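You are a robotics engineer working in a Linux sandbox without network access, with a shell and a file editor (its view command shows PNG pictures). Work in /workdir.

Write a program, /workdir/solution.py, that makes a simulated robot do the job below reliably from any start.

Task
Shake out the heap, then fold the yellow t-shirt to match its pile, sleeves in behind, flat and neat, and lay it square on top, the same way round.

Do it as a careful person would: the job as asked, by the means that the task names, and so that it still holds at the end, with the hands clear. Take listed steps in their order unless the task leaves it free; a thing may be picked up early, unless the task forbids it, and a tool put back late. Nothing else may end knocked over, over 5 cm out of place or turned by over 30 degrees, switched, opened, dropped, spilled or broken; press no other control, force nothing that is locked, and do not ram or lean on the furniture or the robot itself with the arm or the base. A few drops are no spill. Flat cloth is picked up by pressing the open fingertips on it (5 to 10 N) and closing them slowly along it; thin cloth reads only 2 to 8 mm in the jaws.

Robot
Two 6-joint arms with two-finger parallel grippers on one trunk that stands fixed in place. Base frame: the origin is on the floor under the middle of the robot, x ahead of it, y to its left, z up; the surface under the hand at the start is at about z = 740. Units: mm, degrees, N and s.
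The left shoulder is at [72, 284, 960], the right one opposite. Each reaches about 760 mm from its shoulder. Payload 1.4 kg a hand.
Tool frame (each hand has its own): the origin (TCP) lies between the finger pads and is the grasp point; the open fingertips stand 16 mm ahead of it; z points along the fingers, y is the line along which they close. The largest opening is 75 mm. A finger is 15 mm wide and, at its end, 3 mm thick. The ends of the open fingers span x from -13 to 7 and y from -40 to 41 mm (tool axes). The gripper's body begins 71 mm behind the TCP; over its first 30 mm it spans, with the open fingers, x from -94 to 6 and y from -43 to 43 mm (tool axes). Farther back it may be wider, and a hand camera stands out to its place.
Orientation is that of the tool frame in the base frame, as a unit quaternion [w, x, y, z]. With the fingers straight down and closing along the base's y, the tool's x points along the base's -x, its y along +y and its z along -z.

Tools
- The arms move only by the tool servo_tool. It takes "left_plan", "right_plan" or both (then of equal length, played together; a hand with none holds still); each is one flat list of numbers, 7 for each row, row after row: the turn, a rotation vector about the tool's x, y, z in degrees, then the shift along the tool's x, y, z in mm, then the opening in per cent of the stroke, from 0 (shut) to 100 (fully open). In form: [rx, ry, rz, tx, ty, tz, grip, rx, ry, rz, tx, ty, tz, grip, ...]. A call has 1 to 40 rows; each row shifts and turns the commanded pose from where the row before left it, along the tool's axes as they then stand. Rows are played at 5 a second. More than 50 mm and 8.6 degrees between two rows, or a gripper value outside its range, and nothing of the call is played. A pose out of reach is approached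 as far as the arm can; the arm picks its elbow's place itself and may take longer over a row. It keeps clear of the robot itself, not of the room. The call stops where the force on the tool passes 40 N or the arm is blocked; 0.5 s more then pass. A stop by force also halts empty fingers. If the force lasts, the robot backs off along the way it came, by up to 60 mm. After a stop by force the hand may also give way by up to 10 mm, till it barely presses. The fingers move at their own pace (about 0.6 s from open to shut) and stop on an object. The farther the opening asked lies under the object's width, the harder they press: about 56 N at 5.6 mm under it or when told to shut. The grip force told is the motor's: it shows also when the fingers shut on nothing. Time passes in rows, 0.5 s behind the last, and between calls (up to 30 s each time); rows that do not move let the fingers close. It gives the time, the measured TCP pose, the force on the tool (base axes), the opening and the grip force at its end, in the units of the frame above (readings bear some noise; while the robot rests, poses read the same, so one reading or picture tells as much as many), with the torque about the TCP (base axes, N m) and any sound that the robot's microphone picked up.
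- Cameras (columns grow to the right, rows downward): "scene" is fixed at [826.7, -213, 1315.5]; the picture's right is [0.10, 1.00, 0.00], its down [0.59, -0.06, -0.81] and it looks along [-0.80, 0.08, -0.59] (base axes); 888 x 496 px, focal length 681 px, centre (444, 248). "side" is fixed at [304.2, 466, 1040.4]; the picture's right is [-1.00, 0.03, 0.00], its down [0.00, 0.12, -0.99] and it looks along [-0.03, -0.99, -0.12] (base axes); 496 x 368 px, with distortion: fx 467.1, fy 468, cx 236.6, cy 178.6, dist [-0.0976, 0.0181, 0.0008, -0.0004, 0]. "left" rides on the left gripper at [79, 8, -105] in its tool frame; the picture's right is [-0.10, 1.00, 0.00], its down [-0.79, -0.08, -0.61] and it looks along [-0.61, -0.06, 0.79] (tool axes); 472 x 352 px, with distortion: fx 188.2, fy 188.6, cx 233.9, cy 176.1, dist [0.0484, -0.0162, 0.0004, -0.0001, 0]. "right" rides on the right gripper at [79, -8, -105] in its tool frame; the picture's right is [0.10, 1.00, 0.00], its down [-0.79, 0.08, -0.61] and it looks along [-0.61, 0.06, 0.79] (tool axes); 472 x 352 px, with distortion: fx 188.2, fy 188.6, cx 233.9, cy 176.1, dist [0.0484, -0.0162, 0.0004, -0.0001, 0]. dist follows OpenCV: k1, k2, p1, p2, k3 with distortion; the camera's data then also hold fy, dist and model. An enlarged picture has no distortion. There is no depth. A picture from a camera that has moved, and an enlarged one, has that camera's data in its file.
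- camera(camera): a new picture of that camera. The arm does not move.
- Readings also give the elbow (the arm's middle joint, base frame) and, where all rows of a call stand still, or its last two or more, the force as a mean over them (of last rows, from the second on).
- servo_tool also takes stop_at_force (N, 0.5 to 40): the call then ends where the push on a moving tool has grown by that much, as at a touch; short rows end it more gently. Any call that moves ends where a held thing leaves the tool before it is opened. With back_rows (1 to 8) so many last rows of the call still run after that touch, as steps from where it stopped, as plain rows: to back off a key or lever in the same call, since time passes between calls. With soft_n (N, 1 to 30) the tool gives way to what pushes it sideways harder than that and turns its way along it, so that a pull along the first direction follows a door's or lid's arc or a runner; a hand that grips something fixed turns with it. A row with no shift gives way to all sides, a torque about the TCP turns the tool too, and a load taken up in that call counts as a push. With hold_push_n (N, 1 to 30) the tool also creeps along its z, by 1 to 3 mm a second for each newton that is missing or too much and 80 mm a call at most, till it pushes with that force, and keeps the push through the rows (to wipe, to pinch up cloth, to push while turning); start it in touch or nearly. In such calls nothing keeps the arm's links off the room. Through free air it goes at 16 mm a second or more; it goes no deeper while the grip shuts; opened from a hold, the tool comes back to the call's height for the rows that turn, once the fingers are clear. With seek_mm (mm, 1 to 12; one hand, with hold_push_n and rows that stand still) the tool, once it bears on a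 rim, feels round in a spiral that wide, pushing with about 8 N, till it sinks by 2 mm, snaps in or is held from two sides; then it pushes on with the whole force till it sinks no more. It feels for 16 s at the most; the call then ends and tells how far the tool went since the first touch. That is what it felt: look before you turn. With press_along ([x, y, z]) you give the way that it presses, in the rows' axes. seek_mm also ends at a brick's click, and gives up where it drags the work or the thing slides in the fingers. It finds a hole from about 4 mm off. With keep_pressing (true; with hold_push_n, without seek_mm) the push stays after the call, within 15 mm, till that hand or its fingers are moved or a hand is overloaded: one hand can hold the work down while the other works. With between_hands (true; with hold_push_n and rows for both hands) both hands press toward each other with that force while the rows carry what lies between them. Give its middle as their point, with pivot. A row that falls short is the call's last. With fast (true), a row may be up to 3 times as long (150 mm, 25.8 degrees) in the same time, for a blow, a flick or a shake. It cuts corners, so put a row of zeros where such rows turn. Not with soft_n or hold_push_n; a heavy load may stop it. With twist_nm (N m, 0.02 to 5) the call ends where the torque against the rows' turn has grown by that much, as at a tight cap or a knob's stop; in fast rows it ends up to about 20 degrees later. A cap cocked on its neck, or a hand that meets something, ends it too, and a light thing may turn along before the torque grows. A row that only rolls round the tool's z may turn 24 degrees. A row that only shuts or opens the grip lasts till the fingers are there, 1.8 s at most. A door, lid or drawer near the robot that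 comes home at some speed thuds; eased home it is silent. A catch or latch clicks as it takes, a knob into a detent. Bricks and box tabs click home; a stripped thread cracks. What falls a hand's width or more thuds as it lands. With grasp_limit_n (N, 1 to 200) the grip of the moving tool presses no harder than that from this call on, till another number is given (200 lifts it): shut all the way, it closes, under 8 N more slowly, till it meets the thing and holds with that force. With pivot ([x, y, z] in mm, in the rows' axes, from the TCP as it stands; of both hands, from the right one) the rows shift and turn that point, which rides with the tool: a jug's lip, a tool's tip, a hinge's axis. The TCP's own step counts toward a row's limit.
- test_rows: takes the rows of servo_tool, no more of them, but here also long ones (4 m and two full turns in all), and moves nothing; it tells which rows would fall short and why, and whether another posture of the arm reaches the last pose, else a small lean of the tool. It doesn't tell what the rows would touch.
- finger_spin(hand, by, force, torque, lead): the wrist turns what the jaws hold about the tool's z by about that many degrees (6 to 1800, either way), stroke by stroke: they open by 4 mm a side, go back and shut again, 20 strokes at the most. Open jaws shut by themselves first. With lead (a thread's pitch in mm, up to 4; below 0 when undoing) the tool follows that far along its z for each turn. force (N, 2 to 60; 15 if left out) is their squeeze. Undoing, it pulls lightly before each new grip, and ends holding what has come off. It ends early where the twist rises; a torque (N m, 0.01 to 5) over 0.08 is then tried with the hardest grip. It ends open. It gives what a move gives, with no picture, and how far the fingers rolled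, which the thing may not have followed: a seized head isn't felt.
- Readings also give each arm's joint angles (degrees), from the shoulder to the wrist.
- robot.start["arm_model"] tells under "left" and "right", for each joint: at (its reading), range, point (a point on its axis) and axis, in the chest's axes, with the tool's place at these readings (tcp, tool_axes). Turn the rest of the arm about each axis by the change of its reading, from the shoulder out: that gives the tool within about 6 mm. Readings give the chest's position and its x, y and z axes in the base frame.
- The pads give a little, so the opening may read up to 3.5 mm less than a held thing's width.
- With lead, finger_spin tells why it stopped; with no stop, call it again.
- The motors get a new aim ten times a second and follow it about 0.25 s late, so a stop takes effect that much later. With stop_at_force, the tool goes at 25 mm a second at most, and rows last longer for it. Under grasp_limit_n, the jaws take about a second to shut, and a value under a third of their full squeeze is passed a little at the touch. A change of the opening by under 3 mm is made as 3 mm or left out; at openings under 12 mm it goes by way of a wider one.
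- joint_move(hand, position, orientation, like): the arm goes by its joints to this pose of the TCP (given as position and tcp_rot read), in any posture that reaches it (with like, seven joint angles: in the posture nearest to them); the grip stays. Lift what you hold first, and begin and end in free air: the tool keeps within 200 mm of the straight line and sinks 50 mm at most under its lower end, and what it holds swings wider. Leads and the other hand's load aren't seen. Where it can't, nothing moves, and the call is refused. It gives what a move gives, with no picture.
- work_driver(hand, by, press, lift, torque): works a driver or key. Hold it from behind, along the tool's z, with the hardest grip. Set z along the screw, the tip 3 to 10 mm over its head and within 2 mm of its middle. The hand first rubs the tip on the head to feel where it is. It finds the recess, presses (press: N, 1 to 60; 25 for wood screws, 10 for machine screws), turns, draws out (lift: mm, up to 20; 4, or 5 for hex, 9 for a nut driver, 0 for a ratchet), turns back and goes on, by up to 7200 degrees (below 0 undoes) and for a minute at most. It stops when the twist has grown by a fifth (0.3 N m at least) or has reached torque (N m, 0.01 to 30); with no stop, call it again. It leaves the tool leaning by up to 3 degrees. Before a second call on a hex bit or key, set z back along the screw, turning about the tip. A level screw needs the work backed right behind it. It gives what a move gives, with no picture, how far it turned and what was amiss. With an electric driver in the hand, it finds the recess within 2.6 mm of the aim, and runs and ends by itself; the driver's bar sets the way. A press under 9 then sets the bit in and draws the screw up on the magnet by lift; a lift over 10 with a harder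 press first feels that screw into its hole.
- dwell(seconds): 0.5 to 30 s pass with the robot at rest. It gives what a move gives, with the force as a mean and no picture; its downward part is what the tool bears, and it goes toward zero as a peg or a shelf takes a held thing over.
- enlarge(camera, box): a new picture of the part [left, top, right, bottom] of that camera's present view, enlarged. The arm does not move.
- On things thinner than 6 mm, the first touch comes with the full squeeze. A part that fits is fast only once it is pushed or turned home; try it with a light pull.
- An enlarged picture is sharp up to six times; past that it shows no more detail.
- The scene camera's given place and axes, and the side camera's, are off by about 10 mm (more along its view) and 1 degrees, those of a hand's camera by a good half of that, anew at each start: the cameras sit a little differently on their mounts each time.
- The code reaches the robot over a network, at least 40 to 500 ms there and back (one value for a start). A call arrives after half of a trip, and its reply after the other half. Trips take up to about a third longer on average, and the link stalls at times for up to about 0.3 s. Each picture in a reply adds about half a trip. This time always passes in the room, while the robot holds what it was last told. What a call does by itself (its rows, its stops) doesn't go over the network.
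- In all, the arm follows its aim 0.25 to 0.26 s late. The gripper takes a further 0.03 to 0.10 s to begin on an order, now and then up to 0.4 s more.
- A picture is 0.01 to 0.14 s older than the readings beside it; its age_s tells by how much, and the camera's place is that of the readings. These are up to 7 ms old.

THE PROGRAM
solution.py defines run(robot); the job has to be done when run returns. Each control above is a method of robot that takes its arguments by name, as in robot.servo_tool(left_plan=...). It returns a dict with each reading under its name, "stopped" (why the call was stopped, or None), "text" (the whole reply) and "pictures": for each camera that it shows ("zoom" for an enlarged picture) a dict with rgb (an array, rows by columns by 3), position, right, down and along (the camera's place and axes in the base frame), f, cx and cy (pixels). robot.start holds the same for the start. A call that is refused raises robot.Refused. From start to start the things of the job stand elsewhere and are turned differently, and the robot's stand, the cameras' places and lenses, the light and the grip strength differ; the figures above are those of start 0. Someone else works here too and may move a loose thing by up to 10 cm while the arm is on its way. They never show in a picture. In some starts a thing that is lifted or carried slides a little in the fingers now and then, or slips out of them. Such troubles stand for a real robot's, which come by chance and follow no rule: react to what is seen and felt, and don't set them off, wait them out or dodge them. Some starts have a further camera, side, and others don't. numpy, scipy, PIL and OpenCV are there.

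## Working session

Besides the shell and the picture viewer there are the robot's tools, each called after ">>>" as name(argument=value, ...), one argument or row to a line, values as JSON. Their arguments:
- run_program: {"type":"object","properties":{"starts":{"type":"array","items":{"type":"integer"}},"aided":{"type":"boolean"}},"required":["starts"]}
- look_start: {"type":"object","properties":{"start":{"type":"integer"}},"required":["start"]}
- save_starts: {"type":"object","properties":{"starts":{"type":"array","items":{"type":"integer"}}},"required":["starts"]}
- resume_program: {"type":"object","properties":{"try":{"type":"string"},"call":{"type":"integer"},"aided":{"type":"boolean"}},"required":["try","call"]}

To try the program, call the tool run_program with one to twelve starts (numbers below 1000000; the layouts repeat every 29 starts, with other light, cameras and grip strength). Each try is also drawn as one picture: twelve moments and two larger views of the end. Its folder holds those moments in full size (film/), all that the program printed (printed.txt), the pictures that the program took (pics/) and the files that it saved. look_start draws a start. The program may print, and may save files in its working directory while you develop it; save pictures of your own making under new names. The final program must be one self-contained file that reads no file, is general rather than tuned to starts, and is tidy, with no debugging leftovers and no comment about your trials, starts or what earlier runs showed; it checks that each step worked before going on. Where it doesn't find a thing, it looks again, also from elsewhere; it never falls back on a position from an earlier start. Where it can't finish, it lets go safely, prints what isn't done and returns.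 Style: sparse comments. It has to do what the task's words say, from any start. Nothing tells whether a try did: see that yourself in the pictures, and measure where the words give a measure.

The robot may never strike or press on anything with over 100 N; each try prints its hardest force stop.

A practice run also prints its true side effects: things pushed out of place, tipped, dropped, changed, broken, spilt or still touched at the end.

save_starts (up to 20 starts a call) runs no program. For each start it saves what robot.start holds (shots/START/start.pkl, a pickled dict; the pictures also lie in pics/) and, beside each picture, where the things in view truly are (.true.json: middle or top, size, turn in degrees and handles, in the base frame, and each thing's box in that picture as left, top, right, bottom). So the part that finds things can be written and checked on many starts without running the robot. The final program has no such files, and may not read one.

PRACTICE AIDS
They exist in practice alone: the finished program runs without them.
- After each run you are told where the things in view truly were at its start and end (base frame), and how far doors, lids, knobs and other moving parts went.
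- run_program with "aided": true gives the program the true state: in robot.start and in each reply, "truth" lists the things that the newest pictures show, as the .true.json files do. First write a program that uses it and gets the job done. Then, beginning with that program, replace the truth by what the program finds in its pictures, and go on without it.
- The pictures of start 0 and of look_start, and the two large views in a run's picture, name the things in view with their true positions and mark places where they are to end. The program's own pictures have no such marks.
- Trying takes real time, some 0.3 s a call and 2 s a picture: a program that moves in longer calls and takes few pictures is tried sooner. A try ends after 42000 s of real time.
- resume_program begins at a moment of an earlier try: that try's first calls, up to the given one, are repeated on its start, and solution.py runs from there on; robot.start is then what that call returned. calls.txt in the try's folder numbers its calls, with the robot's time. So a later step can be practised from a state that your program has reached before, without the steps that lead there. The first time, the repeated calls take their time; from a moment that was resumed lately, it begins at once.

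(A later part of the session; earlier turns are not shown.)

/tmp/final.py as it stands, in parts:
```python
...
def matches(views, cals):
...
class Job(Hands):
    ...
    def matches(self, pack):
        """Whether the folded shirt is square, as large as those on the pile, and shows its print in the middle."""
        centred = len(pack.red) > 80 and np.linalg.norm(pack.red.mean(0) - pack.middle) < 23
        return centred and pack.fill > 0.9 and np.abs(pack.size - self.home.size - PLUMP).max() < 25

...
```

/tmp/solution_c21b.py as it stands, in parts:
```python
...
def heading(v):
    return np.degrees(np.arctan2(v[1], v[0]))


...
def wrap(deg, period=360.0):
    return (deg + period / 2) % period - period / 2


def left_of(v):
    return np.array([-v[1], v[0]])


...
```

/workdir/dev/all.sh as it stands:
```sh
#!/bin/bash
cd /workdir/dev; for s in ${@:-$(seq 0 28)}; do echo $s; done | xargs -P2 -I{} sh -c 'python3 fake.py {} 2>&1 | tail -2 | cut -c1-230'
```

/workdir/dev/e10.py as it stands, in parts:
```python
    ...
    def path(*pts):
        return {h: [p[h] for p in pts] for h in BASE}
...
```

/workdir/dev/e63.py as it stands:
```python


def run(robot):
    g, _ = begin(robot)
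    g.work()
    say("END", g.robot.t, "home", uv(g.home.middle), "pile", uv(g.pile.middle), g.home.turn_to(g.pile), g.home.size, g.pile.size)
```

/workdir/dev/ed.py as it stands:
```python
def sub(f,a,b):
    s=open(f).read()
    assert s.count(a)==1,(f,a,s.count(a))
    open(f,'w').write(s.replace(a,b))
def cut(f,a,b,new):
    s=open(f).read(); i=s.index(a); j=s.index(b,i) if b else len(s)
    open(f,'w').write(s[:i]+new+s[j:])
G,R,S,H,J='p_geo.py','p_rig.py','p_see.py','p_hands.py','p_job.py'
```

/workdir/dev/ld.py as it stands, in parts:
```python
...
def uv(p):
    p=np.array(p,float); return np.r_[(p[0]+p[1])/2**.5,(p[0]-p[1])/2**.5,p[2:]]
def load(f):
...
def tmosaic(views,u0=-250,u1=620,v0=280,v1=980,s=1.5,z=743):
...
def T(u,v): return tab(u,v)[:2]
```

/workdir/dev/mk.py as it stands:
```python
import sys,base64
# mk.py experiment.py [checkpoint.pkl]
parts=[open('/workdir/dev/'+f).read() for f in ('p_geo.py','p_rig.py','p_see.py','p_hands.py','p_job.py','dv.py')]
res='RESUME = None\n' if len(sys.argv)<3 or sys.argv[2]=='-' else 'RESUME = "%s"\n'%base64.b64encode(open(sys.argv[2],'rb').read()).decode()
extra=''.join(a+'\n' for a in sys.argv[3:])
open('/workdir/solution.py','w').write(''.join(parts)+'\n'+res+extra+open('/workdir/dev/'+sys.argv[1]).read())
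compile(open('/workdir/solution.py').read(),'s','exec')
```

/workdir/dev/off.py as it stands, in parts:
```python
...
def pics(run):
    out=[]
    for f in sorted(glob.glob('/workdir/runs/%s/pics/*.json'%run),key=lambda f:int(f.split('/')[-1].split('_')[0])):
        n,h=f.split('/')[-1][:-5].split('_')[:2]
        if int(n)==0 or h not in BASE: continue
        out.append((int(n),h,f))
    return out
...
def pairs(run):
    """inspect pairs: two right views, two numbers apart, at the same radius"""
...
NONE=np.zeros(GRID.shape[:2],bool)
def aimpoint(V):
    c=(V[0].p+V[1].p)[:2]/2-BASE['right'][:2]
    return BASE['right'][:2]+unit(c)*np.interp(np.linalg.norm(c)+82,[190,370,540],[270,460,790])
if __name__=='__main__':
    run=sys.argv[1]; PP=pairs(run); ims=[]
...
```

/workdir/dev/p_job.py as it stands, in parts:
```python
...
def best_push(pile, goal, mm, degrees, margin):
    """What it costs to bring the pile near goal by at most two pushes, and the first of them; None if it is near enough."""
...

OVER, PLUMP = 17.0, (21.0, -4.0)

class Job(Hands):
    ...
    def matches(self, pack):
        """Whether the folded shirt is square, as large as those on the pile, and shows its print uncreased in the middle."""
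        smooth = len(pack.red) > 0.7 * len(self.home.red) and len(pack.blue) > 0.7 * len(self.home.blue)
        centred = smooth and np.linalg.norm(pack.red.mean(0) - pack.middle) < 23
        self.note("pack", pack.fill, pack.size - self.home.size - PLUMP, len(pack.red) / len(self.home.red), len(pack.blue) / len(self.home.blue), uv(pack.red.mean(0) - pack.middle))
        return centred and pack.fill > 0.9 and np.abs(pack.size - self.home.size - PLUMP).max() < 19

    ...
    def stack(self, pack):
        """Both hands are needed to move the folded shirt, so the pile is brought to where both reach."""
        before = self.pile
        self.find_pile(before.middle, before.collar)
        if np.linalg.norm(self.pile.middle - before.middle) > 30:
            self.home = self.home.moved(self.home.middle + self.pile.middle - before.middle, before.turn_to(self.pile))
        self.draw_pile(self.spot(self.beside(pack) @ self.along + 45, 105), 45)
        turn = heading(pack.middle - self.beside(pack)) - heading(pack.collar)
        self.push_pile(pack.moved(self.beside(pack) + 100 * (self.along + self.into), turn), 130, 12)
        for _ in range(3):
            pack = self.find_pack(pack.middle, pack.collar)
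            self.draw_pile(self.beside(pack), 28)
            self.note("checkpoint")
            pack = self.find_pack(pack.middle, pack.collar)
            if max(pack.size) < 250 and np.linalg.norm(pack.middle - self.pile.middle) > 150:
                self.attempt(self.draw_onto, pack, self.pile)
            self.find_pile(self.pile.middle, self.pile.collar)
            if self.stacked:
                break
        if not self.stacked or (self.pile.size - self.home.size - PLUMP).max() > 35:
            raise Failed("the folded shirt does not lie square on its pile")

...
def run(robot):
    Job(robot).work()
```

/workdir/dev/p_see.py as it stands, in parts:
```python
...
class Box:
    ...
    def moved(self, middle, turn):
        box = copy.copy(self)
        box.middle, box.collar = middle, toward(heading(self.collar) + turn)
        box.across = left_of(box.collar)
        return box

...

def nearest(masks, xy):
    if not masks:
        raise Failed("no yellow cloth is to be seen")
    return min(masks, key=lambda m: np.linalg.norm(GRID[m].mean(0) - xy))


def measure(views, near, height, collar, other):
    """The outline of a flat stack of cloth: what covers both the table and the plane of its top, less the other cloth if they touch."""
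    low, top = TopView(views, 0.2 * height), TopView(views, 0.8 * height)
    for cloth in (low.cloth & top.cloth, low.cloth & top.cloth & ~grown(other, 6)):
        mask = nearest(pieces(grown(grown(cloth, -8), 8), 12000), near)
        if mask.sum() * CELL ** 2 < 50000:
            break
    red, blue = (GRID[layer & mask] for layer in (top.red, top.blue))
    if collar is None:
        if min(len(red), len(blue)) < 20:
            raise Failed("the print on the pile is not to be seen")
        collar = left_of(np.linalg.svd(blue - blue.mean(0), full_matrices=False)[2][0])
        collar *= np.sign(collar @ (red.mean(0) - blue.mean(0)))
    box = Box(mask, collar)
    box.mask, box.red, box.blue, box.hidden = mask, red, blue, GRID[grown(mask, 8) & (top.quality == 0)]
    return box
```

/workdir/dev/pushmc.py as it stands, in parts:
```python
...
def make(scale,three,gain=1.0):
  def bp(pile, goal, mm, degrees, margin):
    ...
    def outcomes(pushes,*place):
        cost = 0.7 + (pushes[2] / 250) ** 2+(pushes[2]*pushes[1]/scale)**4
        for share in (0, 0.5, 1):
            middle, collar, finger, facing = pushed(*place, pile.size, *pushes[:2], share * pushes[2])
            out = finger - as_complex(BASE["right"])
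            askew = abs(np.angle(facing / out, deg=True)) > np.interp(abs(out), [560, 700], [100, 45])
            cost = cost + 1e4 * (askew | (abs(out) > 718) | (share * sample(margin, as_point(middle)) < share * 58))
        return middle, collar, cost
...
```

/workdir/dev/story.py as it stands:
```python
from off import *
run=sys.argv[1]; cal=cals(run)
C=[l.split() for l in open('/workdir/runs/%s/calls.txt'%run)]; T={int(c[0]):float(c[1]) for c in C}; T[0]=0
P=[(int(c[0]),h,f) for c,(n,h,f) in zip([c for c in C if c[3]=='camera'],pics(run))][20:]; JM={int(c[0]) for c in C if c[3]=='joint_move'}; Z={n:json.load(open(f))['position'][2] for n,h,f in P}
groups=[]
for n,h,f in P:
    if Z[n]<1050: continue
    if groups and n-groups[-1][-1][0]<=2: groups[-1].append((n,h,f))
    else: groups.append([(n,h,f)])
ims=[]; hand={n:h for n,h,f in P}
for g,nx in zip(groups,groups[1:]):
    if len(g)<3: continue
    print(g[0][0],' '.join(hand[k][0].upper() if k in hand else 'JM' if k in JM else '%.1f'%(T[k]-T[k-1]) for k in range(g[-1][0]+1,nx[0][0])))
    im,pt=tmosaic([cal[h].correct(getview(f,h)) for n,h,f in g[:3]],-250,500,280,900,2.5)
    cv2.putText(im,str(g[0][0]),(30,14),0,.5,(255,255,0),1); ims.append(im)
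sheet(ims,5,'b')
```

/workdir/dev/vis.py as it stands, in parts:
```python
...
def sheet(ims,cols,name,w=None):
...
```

```bash
cd /workdir/dev; cat > tilt.py <<'E'
from off import *
from multiprocessing import Pool
def one(run):
    PP=pairs(run); home=measure(PP[0][1],aimpoint(PP[0][1]),40,None,NONE); prev=-99; L=[]
    for n,V in PP:
        a=aimpoint(V)
        if uv(a)[0]<170 and n>prev+70:
            prev=n
            try: b=measure(V,a,22,T(-1,0),NONE)
            except Failed: continue
            if len(b.red)<20 or len(b.blue)<5 or b.size.max()>240: continue
            tilt=wrap(heading(np.linalg.svd(b.blue - b.blue.mean(0), full_matrices=False)[2][0])-heading(b.across),180)
            c=uv(b.middle); im,pt=tmosaic(V,int(c[0]-125),int(c[0]+125),int(c[1]-125),int(c[1]+125),1.3,764)
            d=b.size-home.size-(18,-4); red=np.linalg.norm(b.red.mean(0)-b.middle)
            why=('T' if abs(tilt)>18 else '')+('B' if len(b.blue)<.7*len(home.blue) else '')+('R' if len(b.red)<.7*len(home.red) else '')+('C' if red>23 else '')+('F' if b.fill<.88 else 'f' if b.fill<.9 else '')+('S' if abs(d).max()>21 else 's' if abs(d-(3,0)).max()>19 else '')
            cv2.putText(im,'%s %s t%.0f %.3f'%(run[9:],why,tilt,b.fill),(3,12),0,.45,(255,0,0),1)
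            cv2.putText(im,'%.0f %.0f r%.0f'%(*d,red),(3,175),0,.45,(0,0,255),1)
            L.append((why,tilt,im[:190,:190]))
    return L
if __name__=='__main__':
    R=[r.split('/')[-1] for g in sys.argv[1:] for r in sorted(glob.glob('/workdir/runs/'+g))]
    L=sum(Pool(2).map(one,R),[]); print(len(L),np.sort([t for w,t,i in L]).round())
    sheet([i for w,t,i in sorted(L,key=lambda x:x[0]) if w or abs(t)>14],8,'a')
E
time python3 tilt.py '116_*' '099_*' '094_*' '090_*' '089_*'
```

```text
74 [-74. -54. -49. -21. -19. -19. -17. -17. -17. -16. -16. -15. -13. -13. -13. -12. -11. -11. -11. -11. -10. -10. -10. -10. -10.  -9.  -9.  -9.  -9.  -9.  -9.  -9.  -8.  -8.  -7.  -7.  -5.  -5.  -5.
  -5.  -5.  -5.  -4.  -4.  -4.  -4.  -4.  -3.  -3.  -3.  -3.  -3.  -3.  -3.  -3.  -3.  -2.  -2.  -1.  -1.  -1.  -0.  -0.   0.   1.   1.   1.   1.   1.   2.   2.   4.   5.  46.]
real	0m28.070s
user	0m38.145s
sys	0m4.303s
```

View /workdir/v/a.jpg

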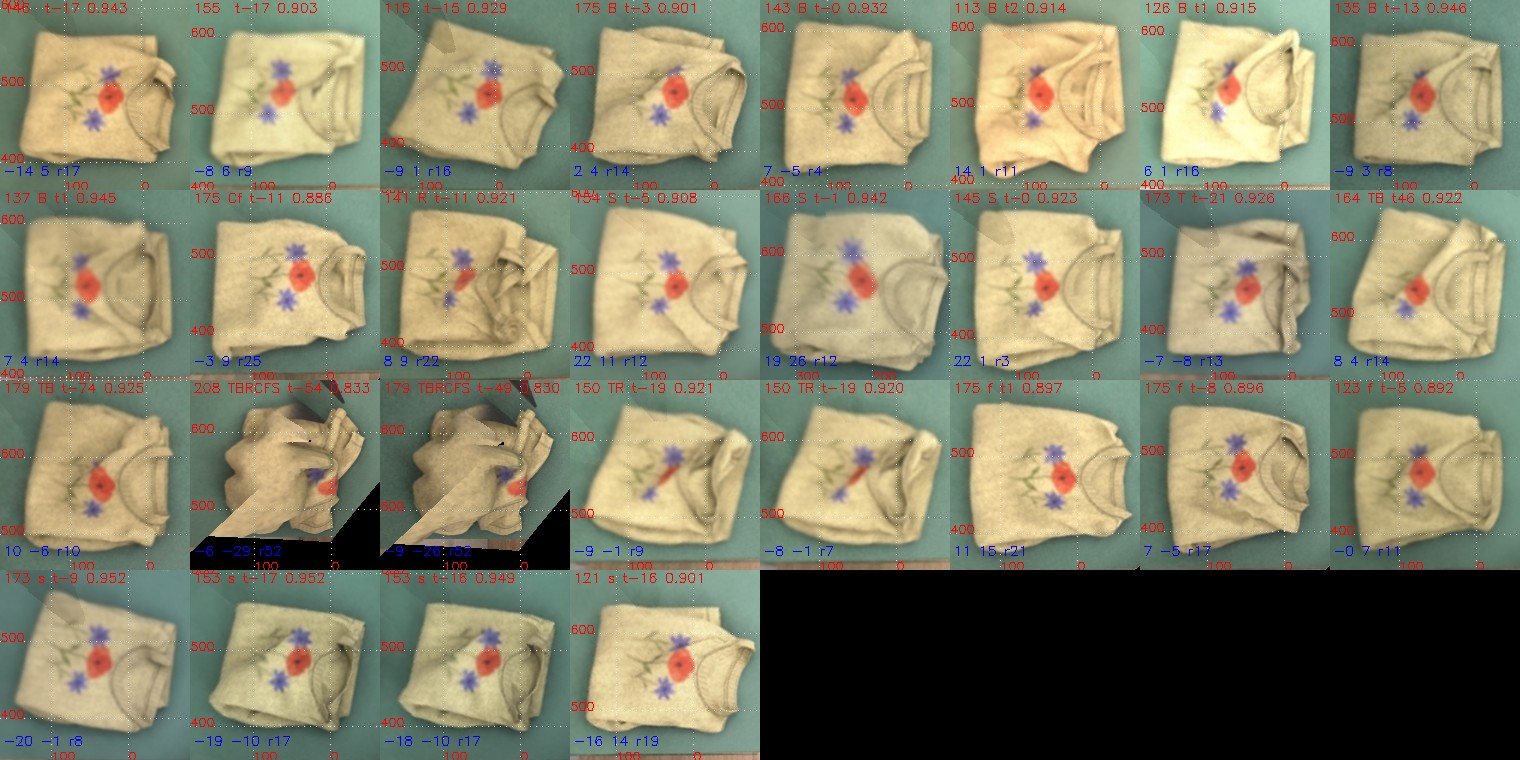

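```bash
cd /workdir/dev; cat > ways.py <<'E'
from ld import *
for run,home,B,margin,front,pack in pickle.load(open('/tmp/pushes.pkl','rb')):
    into=front[:2]; along=left_of(into); p=B[0]
    eff=lambda way: way.any() * (2 + np.linalg.norm(way) / 200 + abs(way @ p.across) / 90)+best_push(p.moved(p.middle + way, 0), home, 22,14, margin)[0]
    ways=[-a*along-b*into for a in (0,45,70,95,120) for b in (0,45,90)]
    w=min((w for w in ways if w.any() and (p.middle+w)@into>front[2]+80),key=eff)
    print(run[-3:],'%.1f'%eff(0*w),'draw %.1f'%eff(w),best_push(p,home,22,14,margin)[1])
E
python3 ways.py > /tmp/w0
python3 - <<'E'
from ed import *
sub(J,"        cost = 0.7 + (pushes[2] / 250) ** 2\n","        scatter = (pushes[1] * pushes[2] / 1600) ** 2\n        cost = 0.7 + (pushes[2] / 250) ** 2 + (scatter / mm) ** 2\n")
sub(J,"OVER, PLUMP = 17.0, (21.0, -4.0)","OVER, PLUMP = 17.0, (18.0, -4.0)")
sub(J,"shows its print uncreased in the middle.","shows its print uncreased and upright in the middle.")
sub(J,"        return centred and pack.fill > 0.9 and np.abs(pack.size - self.home.size - PLUMP).max() < 19",
"        upright = smooth and abs(wrap(heading(long_axis(pack.blue)) - heading(pack.across), 180)) < 16\n        return centred and upright and pack.fill > 0.885 and np.abs(pack.size - self.home.size - PLUMP).max() < 21")
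sub(J,"PLUMP).max() > 35","PLUMP).max() > 37")
sub(S,"left_of(np.linalg.svd(blue - blue.mean(0), full_matrices=False)[2][0])","left_of(long_axis(blue))")
sub(S,"def nearest(masks, xy):","def long_axis(points):\n    return np.linalg.svd(points - points.mean(0), full_matrices=False)[2][0]\n\n\ndef nearest(masks, xy):")
E
python3 ways.py > /tmp/w1; paste /tmp/w0 /tmp/w1; python3 story.py 116_start169 | cut -c1-160; python3 story.py 116_start193 | cut -c1-160; grep -c joint_move ../runs/116_*/calls.txt
```

```text
167 3.0 draw 4.4 [  1 -54 195]	167 3.9 draw 5.1 [  1 -54 105]
168 2.0 draw 4.5 [  1 -54 150]	168 2.6 draw 5.1 [  2 -27  45]
169 1.2 draw 4.1 [  1 -54 135]	169 1.8 draw 4.6 [  1 -54  75]
170 2.1 draw 4.8 [  1 -45 165]	170 3.1 draw 6.2 [  1 -45 165]
171 1.5 draw 4.3 [  1 -45 210]	171 2.1 draw 4.6 [  1 -45 105]
172 2.8 draw 4.2 [  2 -54  45]	172 3.3 draw 5.1 [  2 -54  45]
173 1.9 draw 4.3 [ 2 -9 90]	173 2.2 draw 4.7 [  2 -27  75]
174 2.2 draw 4.5 [  1 -18 105]	174 2.7 draw 4.8 [  1 -27 180]
175 1.9 draw 4.3 [  1 -54 120]	175 2.2 draw 4.9 [  1 -54  90]
176 1.6 draw 3.9 [  1 -54  90]	176 1.8 draw 4.1 [  1 -54  90]
193 2.3 draw 4.2 [  1 -54 120]	193 2.9 draw 5.1 [  1 -54 120]
208 1.8 draw 4.0 [  2 -45  60]	208 2.1 draw 4.6 [  2 -45  60]
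151 1.8 draw 4.2 [  1 -54 135]	151 2.1 draw 4.7 [  1 -54  90]
152 2.0 draw 4.4 [  1 -36 105]	152 2.0 draw 4.7 [  1 -36 105]
153 1.9 draw 4.5 [  2 -36  75]	153 2.5 draw 4.8 [  2 -45  75]
154 2.0 draw 4.4 [ 2  0 90]	154 2.2 draw 4.6 [  2 -45  45]
45 3.6 L R 1.8 1.6 0.9 2.9 1.1 1.0 0.9 0.9 0.9 1.8 0.2 0.2 0.2 0.2 0.2 0.2 0.3 0.2 0.2 2.2 4.0 1.7 2.3 1.1 2.3
82 4.0 L R 2.0 1.6 0.9 2.7 1.2 0.9 0.9 1.8 0.2 2.5 4.2 1.7 2.3 1.1 1.9
105 2.8 R 1.9 1.1 1.1 1.1 1.5 0.9 2.2 1.8 1.1 1.7
122 2.4 R 1.8 1.5 0.9 2.9 1.8 1.2 2.1
136 2.5 1.7 1.9 0.9 1.4 0.9 2.1
148 2.5 R 1.8 1.5 0.9 1.9 1.7 1.1 2.3
162 2.3 R 1.9 1.5 0.9 2.9 1.7 1.1 1.9
176 3.8 L R 1.9 1.1 1.1 1.5 0.9 3.2 1.0 0.9 1.0 1.7 0.2 2.1 4.0 1.7 2.4 1.1 2.7
207 4.6 L R 2.2 1.5 1.0 1.5 L 2.3 1.5 0.9 3.1 1.1 0.9 0.9 0.9 0.9 1.0 1.9 0.2 1.9 4.2 1.9 2.3 1.1 2.7
238 3.9 L R 1.8 1.6 0.9 2.6 0.9 0.9 1.1 1.7 0.2 2.3 4.1 2.0 2.3 1.1 2.0
261 2.7 R 1.8 1.1 1.2 1.1 1.5 0.9 2.1 1.7 1.2 1.9
278 2.3 1.7 2.0 0.9 1.3 0.9 1.9
290 2.7 R 1.9 1.5 0.9 2.9 1.7 1.2 2.1
304 2.5 1.7 2.0 0.9 1.3 0.9 2.1
316 2.5 R 1.8 1.5 0.9 2.0 1.7 1.1 2.3
330 2.5 R 1.8 1.5 0.9 2.9 1.7 1.1 1.8
344 4.4 L R 1.8 1.7 0.9 4.9 1.7 2.3 0.9 1.9
360 2.9 1.6 2.1 0.9 1.9 1.7
412 2.9 1.5 3.3 0.9 1.9 2.0
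425 3.6 L R 1.9 1.5 0.9 6.8 1.7 1.7 2.1
56 4.0 L R 2.1 1.8 1.3 1.7 L 2.2 1.8 1.2 3.1 1.4 1.1 1.2 1.1 1.1 2.3 0.4 0.6 0.5 0.5 0.4 0.5 0.4 2.1 4.2 2.0 1.9 2.7 3.5 2.0 1.5 2.5
99 4.1 L R 2.3 1.9 1.3 1.9 L 2.3 1.8 1.3 3.9 1.1 1.2 2.1 0.4 2.1 4.1 2.2 2.7 1.5 2.6
126 4.4 L R 2.3 1.7 1.3 3.0 1.2 1.2 1.4 2.2 0.5 2.7 4.5 2.0 2.5 1.4 2.2
149 4.3 L R 2.4 1.7 1.2 2.8 1.1 1.2 1.3 1.3 1.2 1.1 2.2 0.5 0.4 0.5 2.0 4.2 2.0 2.7 1.4 2.3
177 4.9 L R 2.2 1.8 1.2 1.7 R 2.2 1.9 1.2 1.8 R 2.1 1.8 1.2 2.8 1.3 1.3 1.5 2.1 0.4 2.9 4.5 2.1 2.7 1.3 2.6
210 4.1 L R 2.1 1.9 1.2 3.0 1.4 1.2 1.3 1.3 2.1 0.5 1.9 4.2 2.0 2.7 1.3 2.4
234 4.1 L R 2.1 1.8 1.1 2.7 1.3 1.1 2.0 0.5 2.6 4.4 2.0 2.5 1.4 2.2
256 2.7 1.9 2.2 1.1 1.7 1.2 2.1
268 3.1 R 2.3 1.4 1.8 1.1 2.2 1.9 1.3 2.3
283 3.0 R 2.2 1.8 1.2 3.1 2.1 1.3 2.4
297 2.8 1.9 2.2 1.1 1.5 1.1 2.2
309 3.1 R 2.2 1.7 1.2 2.2 1.9 1.3 2.8
323 2.9 R 2.3 1.8 1.1 3.0 1.9 1.5 2.3
337 5.0 L R 2.2 1.7 1.1 5.3 2.0 2.5 1.2 2.7
353 3.3 1.8 3.4 1.2 2.3 2.0
394 3.3 1.7 3.6 1.1 2.2 2.1
407 4.2 L R 2.4 1.9 1.7 7.5 1.9 2.2 2.5
../runs/116_start167/calls.txt:2
../runs/116_start168/calls.txt:0
../runs/116_start169/calls.txt:0
../runs/116_start170/calls.txt:0
../runs/116_start171/calls.txt:0
../runs/116_start172/calls.txt:0
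../runs/116_start173/calls.txt:1
../runs/116_start174/calls.txt:0
../runs/116_start175/calls.txt:4
../runs/116_start176/calls.txt:0
../runs/116_start193/calls.txt:0
../runs/116_start208/calls.txt:0
Traceback (most recent call last):
  File "/workdir/dev/ways.py", line 6, in <module>
    w=min((w for w in ways if w.any() and (p.middle+w)@into>front[2]+80),key=eff)
ValueError: min() iterable argument is empty
Traceback (most recent call last):
  File "/workdir/dev/ways.py", line 6, in <module>
    w=min((w for w in ways if w.any() and (p.middle+w)@into>front[2]+80),key=eff)
ValueError: min() iterable argument is empty
```

View /workdir/v/b.jpg

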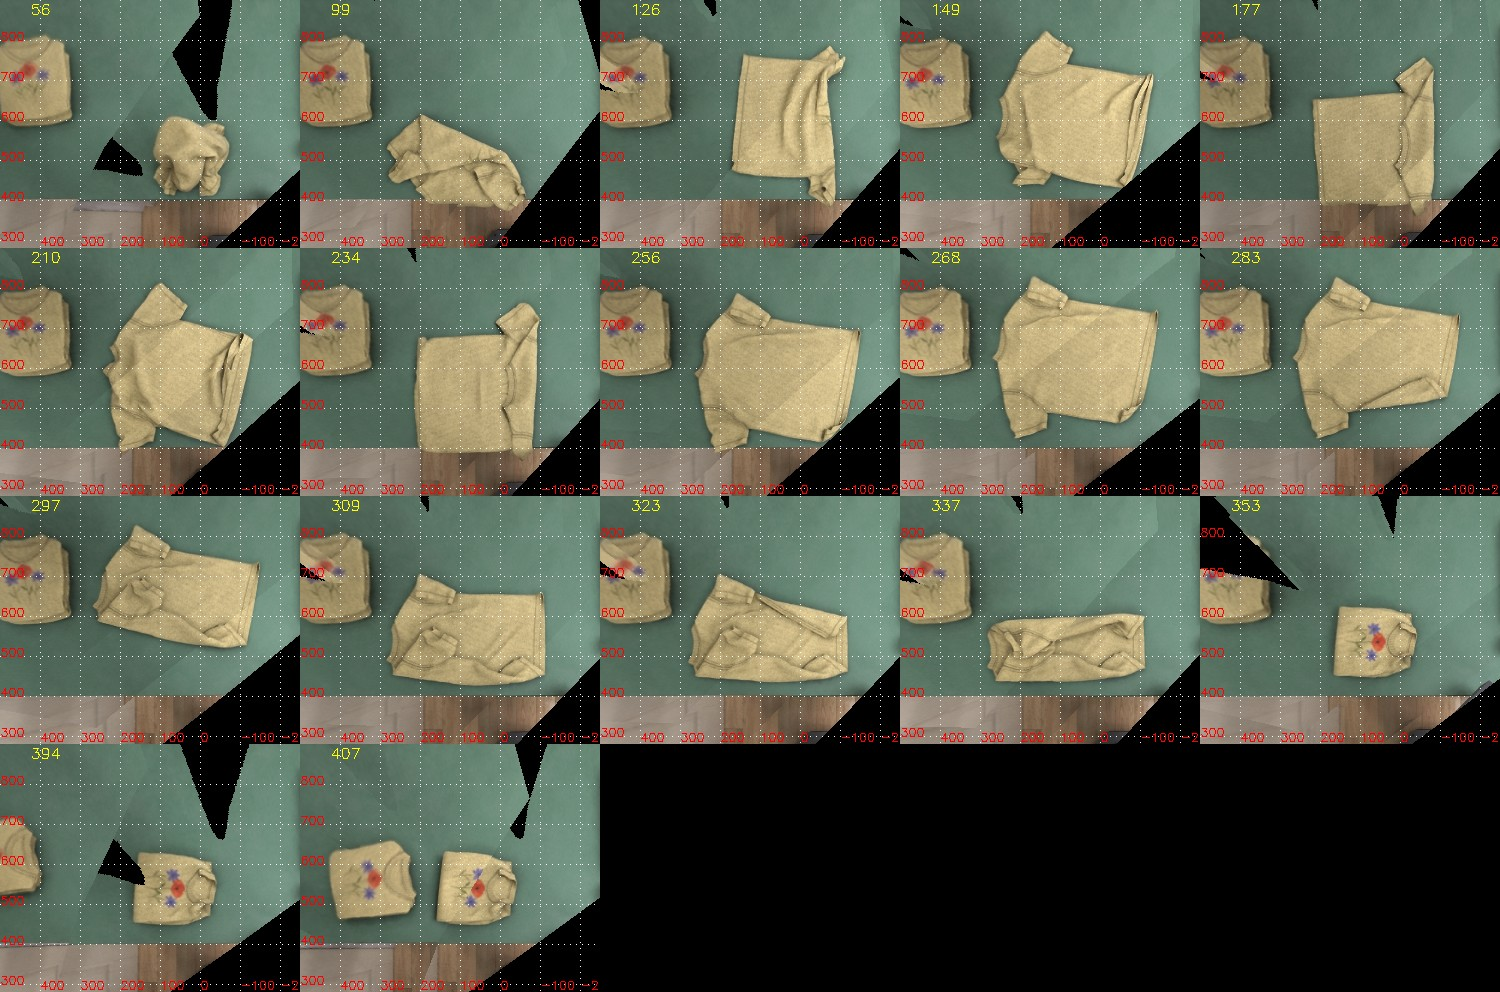

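```bash
cd /workdir/dev; python3 mk.py e63.py && timeout 280 ./all.sh 22 5 2>&1 | tail -12; python3 final.py; mkdir -p old/c23a; cp p_*.py ../solution.py old/c23a/; diff ../runs/116_start167/solution.py ../solution.py; python3 - <<'E'
import pickle,sys
from ld import *
import __main__
D=pickle.load(open('/tmp/pushes.pkl','rb'))
sys.path.insert(0,'/workdir'); import solution
for run,home,B,margin,front,pack in D:
    j=solution.Job.__new__(solution.Job); j.home=home; print(run[-3:],j.matches(pack),end='; ')
E
```

```text
start 5 ['END 320.20000000000005 home [456. 605.] pile [438. 599.] 0.6295967102050781 [177. 197.] [139. 170.]'] pushes 3 slides 2
start 22 ['END 359.59999999999985 home [474. 602.] pile [465. 588.] 0.0 [181. 197.] [139. 170.]'] pushes 4 slides 1
unused: []
attrs never read: set()
1619 lines, longest 165
789a790,793
> def long_axis(points):
>     return np.linalg.svd(points - points.mean(0), full_matrices=False)[2][0]
> 
> 
807c811
<         collar = left_of(np.linalg.svd(blue - blue.mean(0), full_matrices=False)[2][0])
---
>         collar = left_of(long_axis(blue))
1146c1150,1151
<         cost = 0.7 + (pushes[2] / 250) ** 2
---
>         scatter = (pushes[1] * pushes[2] / 1600) ** 2
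>         cost = 0.7 + (pushes[2] / 250) ** 2 + (scatter / mm) ** 2
1164c1169
< OVER, PLUMP = 17.0, (21.0, -4.0)
---
> OVER, PLUMP = 17.0, (18.0, -4.0)
1519c1524
<         """Whether the folded shirt is square, as large as those on the pile, and shows its print uncreased in the middle."""
---
>         """Whether the folded shirt is square, as large as those on the pile, and shows its print uncreased and upright in the middle."""
1522c1527,1528
<         return centred and pack.fill > 0.9 and np.abs(pack.size - self.home.size - PLUMP).max() < 19
---
>         upright = smooth and abs(wrap(heading(long_axis(pack.blue)) - heading(pack.across), 180)) < 16
>         return centred and upright and pack.fill > 0.885 and np.abs(pack.size - self.home.size - PLUMP).max() < 21
1592c1598
<         if not self.stacked or (self.pile.size - self.home.size - PLUMP).max() > 35:
---
>         if not self.stacked or (self.pile.size - self.home.size - PLUMP).max() > 37:
167 True; 168 True; 169 True; 170 True; 171 True; 172 True; 173 False; 174 True; 175 True; 176 True; 193 True; 208 True; 151 True; 152 True; 153 False; 154 True; 156 True; 157 True; 158 True; 159 True; 164 False; 165 True; 166 True; 179 False; 
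```

>>> run_program(
  starts=[160,162,163,177,178,182,184,185,186,190,195,196],
)

```text
start 160: the program ran to its end; ended at 1132 s after 675 calls; force stops 0; side effects: none; picture: runs/117_start160/film.png
truly, at the start (base frame, mm): yellow t-shirt middle [401.0, -243.0, 773.0], its own corners (two of the hem, then the upper outer ends) [[326.0, -189.0, 750.0], [365.0, -263.0, 741.0], [410.0, -346.0, 745.0], [432.0, -153.0, 741.0]], the middle of its top edge [488.0, -274.0, 745.0], 21% lying open; steel pot middle [198.0, -467.0, 768.0], turned 135.0 degrees; brass sieve middle [136.0, -508.0, 764.0], turned 135.0 degrees; splash ring middle [98.0, -567.0, 747.0], turned 135.0 degrees; wooden caddy middle [251.0, -675.0, 756.0], turned -135.0 degrees; washer lid middle [19.0, -589.0, 750.0], turned 135.0 degrees
truly, at the end (base frame, mm): yellow t-shirt middle [734.0, -114.0, 793.0], its own corners (two of the hem, then the upper outer ends) [[779.0, -88.0, 789.0], [768.0, -120.0, 789.0], [762.0, -85.0, 799.0], [729.0, -95.0, 785.0]], the middle of its top edge [835.0, -160.0, 782.0], 31% lying open; door middle [475.0, 546.0, 999.0], turned to 0.0 degrees (shut 0.0, open 100.0); folded yellow t-shirt middle [746.0, -96.0, 770.0], turned -95.0 degrees; folded yellow t-shirt middle [728.0, -100.0, 750.0], turned -99.0 degrees; door lever middle [679.0, 342.0, 1021.0], turned to -0.0 degrees (shut 0.0, open 40.0)
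truly, parts that move: door turns from 0 (shut) to 100 (open) degrees: 0 at the start, 0 to 0 on the way, 0 at the end; door lever turns from 0 (shut) to 40 (open) degrees: -0 at the start, -0 to -0 on the way, -0 at the end

start 162: the program ran to its end; ended at 430 s after 308 calls; force stops 0; side effects: none; picture: runs/117_start162/film.png
truly, at the start (base frame, mm): yellow t-shirt middle [398.0, -245.0, 773.0], its own corners (two of the hem, then the upper outer ends) [[473.0, -299.0, 750.0], [434.0, -225.0, 741.0], [389.0, -142.0, 745.0], [367.0, -335.0, 741.0]], the middle of its top edge [311.0, -214.0, 745.0], 21% lying open; steel pot middle [198.0, -467.0, 768.0], turned 135.0 degrees; door middle [475.0, 546.0, 999.0], turned to 0.0 degrees (shut 0.0, open 100.0); brass sieve middle [136.0, -508.0, 764.0], turned 135.0 degrees; splash ring middle [98.0, -567.0, 747.0], turned 135.0 degrees; door lever middle [679.0, 342.0, 1021.0], turned to -0.0 degrees (shut 0.0, open 40.0); washer lid middle [19.0, -589.0, 750.0], turned 135.0 degrees; wooden caddy middle [251.0, -675.0, 756.0], turned -135.0 degrees
truly, at the end (base frame, mm): yellow t-shirt middle [702.0, -14.0, 795.0], its own corners (two of the hem, then the upper outer ends) [[744.0, -53.0, 790.0], [697.0, -61.0, 786.0], [670.0, -81.0, 792.0], [699.0, 31.0, 785.0]], the middle of its top edge [744.0, -89.0, 786.0], 27% lying open; door middle [475.0, 546.0, 999.0], turned to 0.0 degrees (shut 0.0, open 100.0); folded yellow t-shirt middle [709.0, -18.0, 770.0], turned -157.0 degrees; folded yellow t-shirt middle [708.0, -8.0, 750.0], turned -159.0 degrees; door lever middle [679.0, 342.0, 1021.0], turned to -0.0 degrees (shut 0.0, open 40.0)
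truly, parts that move: door turns from 0 (shut) to 100 (open) degrees: 0 at the start, 0 to 0 on the way, 0 at the end; door lever turns from 0 (shut) to 40 (open) degrees: -0 at the start, -0 to -0 on the way, -0 at the end

start 163: the program ran to its end; ended at 468 s after 314 calls; force stops 0; side effects: none; picture: runs/117_start163/film.png
truly, at the start (base frame, mm): yellow t-shirt middle [401.0, -243.0, 773.0], its own corners (two of the hem, then the upper outer ends) [[326.0, -189.0, 750.0], [365.0, -263.0, 741.0], [410.0, -346.0, 745.0], [432.0, -153.0, 741.0]], the middle of its top edge [488.0, -274.0, 745.0], 21% lying open; steel pot middle [198.0, -467.0, 768.0], turned 135.0 degrees; brass sieve middle [136.0, -508.0, 764.0], turned 135.0 degrees; splash ring middle [98.0, -567.0, 747.0], turned 135.0 degrees; wooden caddy middle [251.0, -675.0, 756.0], turned -135.0 degrees; washer lid middle [19.0, -589.0, 750.0], turned 135.0 degrees
truly, at the end (base frame, mm): yellow t-shirt middle [674.0, -45.0, 794.0], its own corners (two of the hem, then the upper outer ends) [[745.0, -63.0, 792.0], [714.0, -95.0, 790.0], [701.0, -53.0, 807.0], [666.0, -73.0, 795.0]], the middle of its top edge [721.0, -131.0, 788.0], 29% lying open; door middle [475.0, 546.0, 999.0], turned to 0.0 degrees (shut 0.0, open 100.0); folded yellow t-shirt middle [673.0, -41.0, 770.0], turned -141.0 degrees; folded yellow t-shirt middle [672.0, -33.0, 750.0], turned -143.0 degrees; door lever middle [679.0, 342.0, 1021.0], turned to -0.0 degrees (shut 0.0, open 40.0)
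truly, parts that move: door turns from 0 (shut) to 100 (open) degrees: 0 at the start, 0 to 0 on the way, 0 at the end; door lever turns from 0 (shut) to 40 (open) degrees: -0 at the start, -0 to -0 on the way, -0 at the end

start 177: the program ran to its end; ended at 498 s after 335 calls; force stops 0; side effects: none; picture: runs/117_start177/film.png
truly, at the start (base frame, mm): yellow t-shirt middle [398.0, -245.0, 773.0], its own corners (two of the hem, then the upper outer ends) [[473.0, -299.0, 750.0], [434.0, -225.0, 741.0], [389.0, -142.0, 745.0], [367.0, -335.0, 741.0]], the middle of its top edge [311.0, -214.0, 745.0], 21% lying open; steel pot middle [198.0, -467.0, 768.0], turned 135.0 degrees; brass sieve middle [136.0, -508.0, 764.0], turned 135.0 degrees; splash ring middle [98.0, -567.0, 747.0], turned 135.0 degrees; washer lid middle [19.0, -589.0, 750.0], turned 135.0 degrees
truly, at the end (base frame, mm): yellow t-shirt middle [738.0, -28.0, 793.0], its own corners (two of the hem, then the upper outer ends) [[802.0, -66.0, 789.0], [736.0, -89.0, 786.0], [775.0, -20.0, 794.0], [742.0, -56.0, 785.0]], the middle of its top edge [781.0, -117.0, 783.0], 28% lying open; door middle [475.0, 546.0, 999.0], turned to 0.0 degrees (shut 0.0, open 100.0); folded yellow t-shirt middle [737.0, -34.0, 770.0], turned -153.0 degrees; folded yellow t-shirt middle [734.0, -32.0, 750.0], turned -151.0 degrees; door lever middle [679.0, 342.0, 1021.0], turned to -0.0 degrees (shut 0.0, open 40.0)
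truly, parts that move: door turns from 0 (shut) to 100 (open) degrees: 0 at the start, 0 to 0 on the way, 0 at the end; door lever turns from 0 (shut) to 40 (open) degrees: -0 at the start, -0 to -0 on the way, -0 at the end

start 178: the program ran to its end; ended at 399 s after 307 calls; force stops 0; side effects: none; picture: runs/117_start178/film.png
truly, at the start (base frame, mm): yellow t-shirt middle [398.0, -245.0, 773.0], its own corners (two of the hem, then the upper outer ends) [[473.0, -299.0, 750.0], [434.0, -225.0, 741.0], [389.0, -142.0, 745.0], [367.0, -335.0, 741.0]], the middle of its top edge [311.0, -214.0, 745.0], 21% lying open; steel pot middle [198.0, -467.0, 768.0], turned 135.0 degrees; brass sieve middle [136.0, -508.0, 764.0], turned 135.0 degrees; splash ring middle [98.0, -567.0, 747.0], turned 135.0 degrees; wooden caddy middle [251.0, -675.0, 756.0], turned -135.0 degrees; washer lid middle [19.0, -589.0, 750.0], turned 135.0 degrees
truly, at the end (base frame, mm): yellow t-shirt middle [766.0, -75.0, 793.0], its own corners (two of the hem, then the upper outer ends) [[838.0, -67.0, 789.0], [823.0, -103.0, 796.0], [812.0, -96.0, 796.0], [744.0, -58.0, 785.0]], the middle of its top edge [861.0, -91.0, 787.0], 29% lying open; door middle [475.0, 546.0, 999.0], turned to 0.0 degrees (shut 0.0, open 100.0); folded yellow t-shirt middle [770.0, -75.0, 770.0], turned -105.0 degrees; folded yellow t-shirt middle [761.0, -75.0, 750.0], turned -106.0 degrees; door lever middle [679.0, 342.0, 1021.0], turned to -0.0 degrees (shut 0.0, open 40.0)
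truly, parts that move: door turns from 0 (shut) to 100 (open) degrees: 0 at the start, 0 to 0 on the way, 0 at the end; door lever turns from 0 (shut) to 40 (open) degrees: -0 at the start, -0 to -0 on the way, -0 at the end

start 182: the program ran to its end; ended at 539 s after 330 calls; force stops 0; side effects: none; picture: runs/117_start182/film.png
truly, at the start (base frame, mm): yellow t-shirt middle [434.0, -209.0, 773.0], its own corners (two of the hem, then the upper outer ends) [[509.0, -264.0, 750.0], [469.0, -190.0, 741.0], [424.0, -107.0, 745.0], [402.0, -300.0, 741.0]], the middle of its top edge [346.0, -178.0, 745.0], 21% lying open; steel pot middle [233.0, -431.0, 768.0], turned 135.0 degrees; brass sieve middle [171.0, -472.0, 764.0], turned 135.0 degrees; splash ring middle [133.0, -532.0, 747.0], turned 135.0 degrees; wooden caddy middle [286.0, -640.0, 756.0], turned -135.0 degrees; washer lid middle [54.0, -554.0, 750.0], turned 135.0 degrees
truly, at the end (base frame, mm): yellow t-shirt middle [721.0, -3.0, 793.0], its own corners (two of the hem, then the upper outer ends) [[784.0, 4.0, 795.0], [764.0, -49.0, 791.0], [771.0, 12.0, 801.0], [713.0, -16.0, 786.0]], the middle of its top edge [804.0, -62.0, 782.0], 30% lying open; folded yellow t-shirt middle [722.0, -11.0, 770.0], turned -126.0 degrees; folded yellow t-shirt middle [719.0, -3.0, 750.0], turned -126.0 degrees; door middle [511.0, 581.0, 999.0], turned to 0.0 degrees (shut 0.0, open 100.0); door lever middle [715.0, 377.0, 1021.0], turned to -0.0 degrees (shut 0.0, open 40.0)
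truly, parts that move: door turns from 0 (shut) to 100 (open) degrees: 0 at the start, 0 to 0 on the way, 0 at the end; door lever turns from 0 (shut) to 40 (open) degrees: -0 at the start, -0 to -0 on the way, -0 at the end

start 184: the program ran to its end; ended at 448 s after 333 calls; force stops 0; side effects: none; picture: runs/117_start184/film.png
truly, at the start (base frame, mm): yellow t-shirt middle [401.0, -314.0, 773.0], its own corners (two of the hem, then the upper outer ends) [[326.0, -260.0, 750.0], [365.0, -333.0, 741.0], [410.0, -416.0, 745.0], [432.0, -223.0, 741.0]], the middle of its top edge [488.0, -345.0, 745.0], 21% lying open; steel pot middle [198.0, -537.0, 768.0], turned 135.0 degrees; brass sieve middle [136.0, -578.0, 764.0], turned 135.0 degrees; splash ring middle [98.0, -638.0, 747.0], turned 135.0 degrees; washer lid middle [19.0, -660.0, 750.0], turned 135.0 degrees; wooden caddy middle [251.0, -746.0, 756.0], turned -135.0 degrees
truly, at the end (base frame, mm): yellow t-shirt middle [693.0, -128.0, 794.0], its own corners (two of the hem, then the upper outer ends) [[765.0, -135.0, 792.0], [736.0, -167.0, 792.0], [745.0, -112.0, 801.0], [685.0, -120.0, 785.0]], the middle of its top edge [762.0, -190.0, 788.0], 29% lying open; door middle [475.0, 475.0, 999.0], turned to 0.0 degrees (shut 0.0, open 100.0); folded yellow t-shirt middle [698.0, -135.0, 770.0], turned -129.0 degrees; folded yellow t-shirt middle [696.0, -126.0, 750.0], turned -129.0 degrees; door lever middle [679.0, 271.0, 1021.0], turned to -0.0 degrees (shut 0.0, open 40.0)
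truly, parts that move: door turns from 0 (shut) to 100 (open) degrees: 0 at the start, 0 to 0 on the way, 0 at the end; door lever turns from 0 (shut) to 40 (open) degrees: -0 at the start, -0 to -0 on the way, -0 at the end

start 185: the program ran to its end; ended at 426 s after 321 calls; force stops 0; side effects: none; picture: runs/117_start185/film.png
truly, at the start (base frame, mm): yellow t-shirt middle [401.0, -243.0, 773.0], its own corners (two of the hem, then the upper outer ends) [[326.0, -189.0, 750.0], [365.0, -263.0, 741.0], [410.0, -346.0, 745.0], [432.0, -153.0, 741.0]], the middle of its top edge [488.0, -274.0, 745.0], 21% lying open; steel pot middle [198.0, -467.0, 768.0], turned 135.0 degrees; brass sieve middle [136.0, -508.0, 764.0], turned 135.0 degrees; wooden caddy middle [251.0, -675.0, 756.0], turned -135.0 degrees
truly, at the end (base frame, mm): yellow t-shirt middle [732.0, -29.0, 795.0], its own corners (two of the hem, then the upper outer ends) [[791.0, -48.0, 790.0], [749.0, -88.0, 795.0], [752.0, -25.0, 790.0], [740.0, 5.0, 800.0]], the middle of its top edge [793.0, -105.0, 782.0], 29% lying open; door middle [475.0, 546.0, 999.0], turned to 0.0 degrees (shut 0.0, open 100.0); folded yellow t-shirt middle [740.0, -27.0, 770.0], turned -135.0 degrees; folded yellow t-shirt middle [738.0, -23.0, 750.0], turned -135.0 degrees; door lever middle [679.0, 342.0, 1021.0], turned to -0.0 degrees (shut 0.0, open 40.0)
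truly, parts that move: door turns from 0 (shut) to 100 (open) degrees: 0 at the start, 0 to 0 on the way, 0 at the end; door lever turns from 0 (shut) to 40 (open) degrees: -0 at the start, -0 to -0 on the way, -0 at the end

start 186: the program ran to its end; ended at 424 s after 311 calls; force stops 0; side effects: none; picture: runs/117_start186/film.png
truly, at the start (base frame, mm): yellow t-shirt middle [398.0, -245.0, 773.0], its own corners (two of the hem, then the upper outer ends) [[473.0, -299.0, 750.0], [434.0, -225.0, 741.0], [389.0, -142.0, 745.0], [367.0, -335.0, 741.0]], the middle of its top edge [311.0, -214.0, 745.0], 21% lying open; steel pot middle [198.0, -467.0, 768.0], turned 135.0 degrees; brass sieve middle [136.0, -508.0, 764.0], turned 135.0 degrees; splash ring middle [98.0, -567.0, 747.0], turned 135.0 degrees; wooden caddy middle [251.0, -675.0, 756.0], turned -135.0 degrees; washer lid middle [19.0, -589.0, 750.0], turned 135.0 degrees
truly, at the end (base frame, mm): yellow t-shirt middle [670.0, -37.0, 794.0], its own corners (two of the hem, then the upper outer ends) [[732.0, -59.0, 786.0], [693.0, -86.0, 792.0], [679.0, -13.0, 794.0], [688.0, -10.0, 785.0]], the middle of its top edge [725.0, -122.0, 784.0], 29% lying open; door middle [475.0, 546.0, 999.0], turned to 0.0 degrees (shut 0.0, open 100.0); folded yellow t-shirt middle [677.0, -33.0, 770.0], turned -133.0 degrees; folded yellow t-shirt middle [676.0, -29.0, 750.0], turned -134.0 degrees; door lever middle [679.0, 342.0, 1021.0], turned to -0.0 degrees (shut 0.0, open 40.0)
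truly, parts that move: door turns from 0 (shut) to 100 (open) degrees: 0 at the start, 0 to 0 on the way, 0 at the end; door lever turns from 0 (shut) to 40 (open) degrees: -0 at the start, -0 to -0 on the way, -0 at the end

start 190: the program ran to its end; ended at 465 s after 326 calls; force stops 0; side effects: tee pile was pushed out of place; picture: runs/117_start190/film.png
truly, at the start (base frame, mm): yellow t-shirt middle [436.0, -279.0, 773.0], its own corners (two of the hem, then the upper outer ends) [[361.0, -224.0, 750.0], [400.0, -298.0, 741.0], [445.0, -381.0, 745.0], [468.0, -188.0, 741.0]], the middle of its top edge [524.0, -309.0, 745.0], 21% lying open; steel pot middle [233.0, -502.0, 768.0], turned 135.0 degrees; door middle [511.0, 511.0, 999.0], turned to 0.0 degrees (shut 0.0, open 100.0); brass sieve middle [171.0, -543.0, 764.0], turned 135.0 degrees; splash ring middle [133.0, -602.0, 747.0], turned 135.0 degrees; door lever middle [715.0, 306.0, 1021.0], turned to -0.0 degrees (shut 0.0, open 40.0); washer lid middle [54.0, -624.0, 750.0], turned 135.0 degrees; wooden caddy middle [286.0, -711.0, 756.0], turned -135.0 degrees
truly, at the end (base frame, mm): yellow t-shirt middle [423.0, -324.0, 756.0], its own corners (two of the hem, then the upper outer ends) [[396.0, -385.0, 746.0], [408.0, -332.0, 745.0], [438.0, -343.0, 758.0], [416.0, -337.0, 745.0]], the middle of its top edge [342.0, -371.0, 742.0], 27% lying open; steel pot middle [233.0, -502.0, 768.0], turned 135.0 degrees; door middle [511.0, 511.0, 999.0], turned to 0.0 degrees (shut 0.0, open 100.0); brass sieve middle [171.0, -543.0, 764.0], turned 135.0 degrees; splash ring middle [133.0, -602.0, 747.0], turned 135.0 degrees; door lever middle [715.0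, 306.0, 1021.0], turned to -0.0 degrees (shut 0.0, open 40.0); wooden caddy middle [286.0, -711.0, 756.0], turned -135.0 degrees; washer lid middle [54.0, -624.0, 750.0], turned 135.0 degrees
truly, parts that move: door turns from 0 (shut) to 100 (open) degrees: 0 at the start, 0 to 0 on the way, 0 at the end; door lever turns from 0 (shut) to 40 (open) degrees: -0 at the start, -0 to -0 on the way, -0 at the end
Not done: the folded shirts are not to be seen
Not done: the folded shirts are not to be seen

start 195: the program ran to its end; ended at 511 s after 373 calls; force stops 0; side effects: none; picture: runs/117_start195/film.png
truly, at the start (base frame, mm): yellow t-shirt middle [365.0, -349.0, 773.0], its own corners (two of the hem, then the upper outer ends) [[290.0, -295.0, 750.0], [330.0, -369.0, 741.0], [375.0, -452.0, 745.0], [397.0, -259.0, 741.0]], the middle of its top edge [453.0, -380.0, 745.0], 21% lying open; steel pot middle [163.0, -573.0, 768.0], turned 135.0 degrees; brass sieve middle [100.0, -614.0, 764.0], turned 135.0 degrees
truly, at the end (base frame, mm): yellow t-shirt middle [690.0, -213.0, 793.0], its own corners (two of the hem, then the upper outer ends) [[766.0, -230.0, 789.0], [734.0, -261.0, 790.0], [732.0, -190.0, 793.0], [676.0, -194.0, 785.0]], the middle of its top edge [745.0, -294.0, 788.0], 29% lying open; door middle [440.0, 440.0, 999.0], turned to 0.0 degrees (shut 0.0, open 100.0); folded yellow t-shirt middle [701.0, -217.0, 770.0], turned -132.0 degrees; folded yellow t-shirt middle [699.0, -209.0, 750.0], turned -134.0 degrees; door lever middle [644.0, 236.0, 1021.0], turned to -0.0 degrees (shut 0.0, open 40.0)
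truly, parts that move: door turns from 0 (shut) to 100 (open) degrees: 0 at the start, 0 to 0 on the way, 0 at the end; door lever turns from 0 (shut) to 40 (open) degrees: -0 at the start, -0 to -0 on the way, -0 at the end

start 196: the program ran to its end; ended at 525 s after 361 calls; force stops 0; side effects: none; picture: runs/117_start196/film.png
truly, at the start (base frame, mm): yellow t-shirt middle [401.0, -243.0, 773.0], its own corners (two of the hem, then the upper outer ends) [[326.0, -189.0, 750.0], [365.0, -263.0, 741.0], [410.0, -346.0, 745.0], [432.0, -153.0, 741.0]], the middle of its top edge [488.0, -274.0, 745.0], 21% lying open; steel pot middle [198.0, -467.0, 768.0], turned 135.0 degrees; brass sieve middle [136.0, -508.0, 764.0], turned 135.0 degrees; splash ring middle [98.0, -567.0, 747.0], turned 135.0 degrees; wooden caddy middle [251.0, -675.0, 756.0], turned -135.0 degrees; washer lid middle [19.0, -589.0, 750.0], turned 135.0 degrees
truly, at the end (base frame, mm): yellow t-shirt middle [709.0, -68.0, 794.0], its own corners (two of the hem, then the upper outer ends) [[766.0, -45.0, 788.0], [738.0, -94.0, 791.0], [740.0, -56.0, 794.0], [693.0, -49.0, 785.0]], the middle of its top edge [807.0, -113.0, 781.0], 30% lying open; door middle [475.0, 546.0, 999.0], turned to 0.0 degrees (shut 0.0, open 100.0); folded yellow t-shirt middle [716.0, -60.0, 770.0], turned -104.0 degrees; folded yellow t-shirt middle [709.0, -56.0, 750.0], turned -106.0 degrees; door lever middle [679.0, 342.0, 1021.0], turned to -0.0 degrees (shut 0.0, open 40.0)
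truly, parts that move: door turns from 0 (shut) to 100 (open) degrees: 0 at the start, 0 to 0 on the way, 0 at the end; door lever turns from 0 (shut) to 40 (open) degrees: -0 at the start, -0 to -0 on the way, -0 at the end
```

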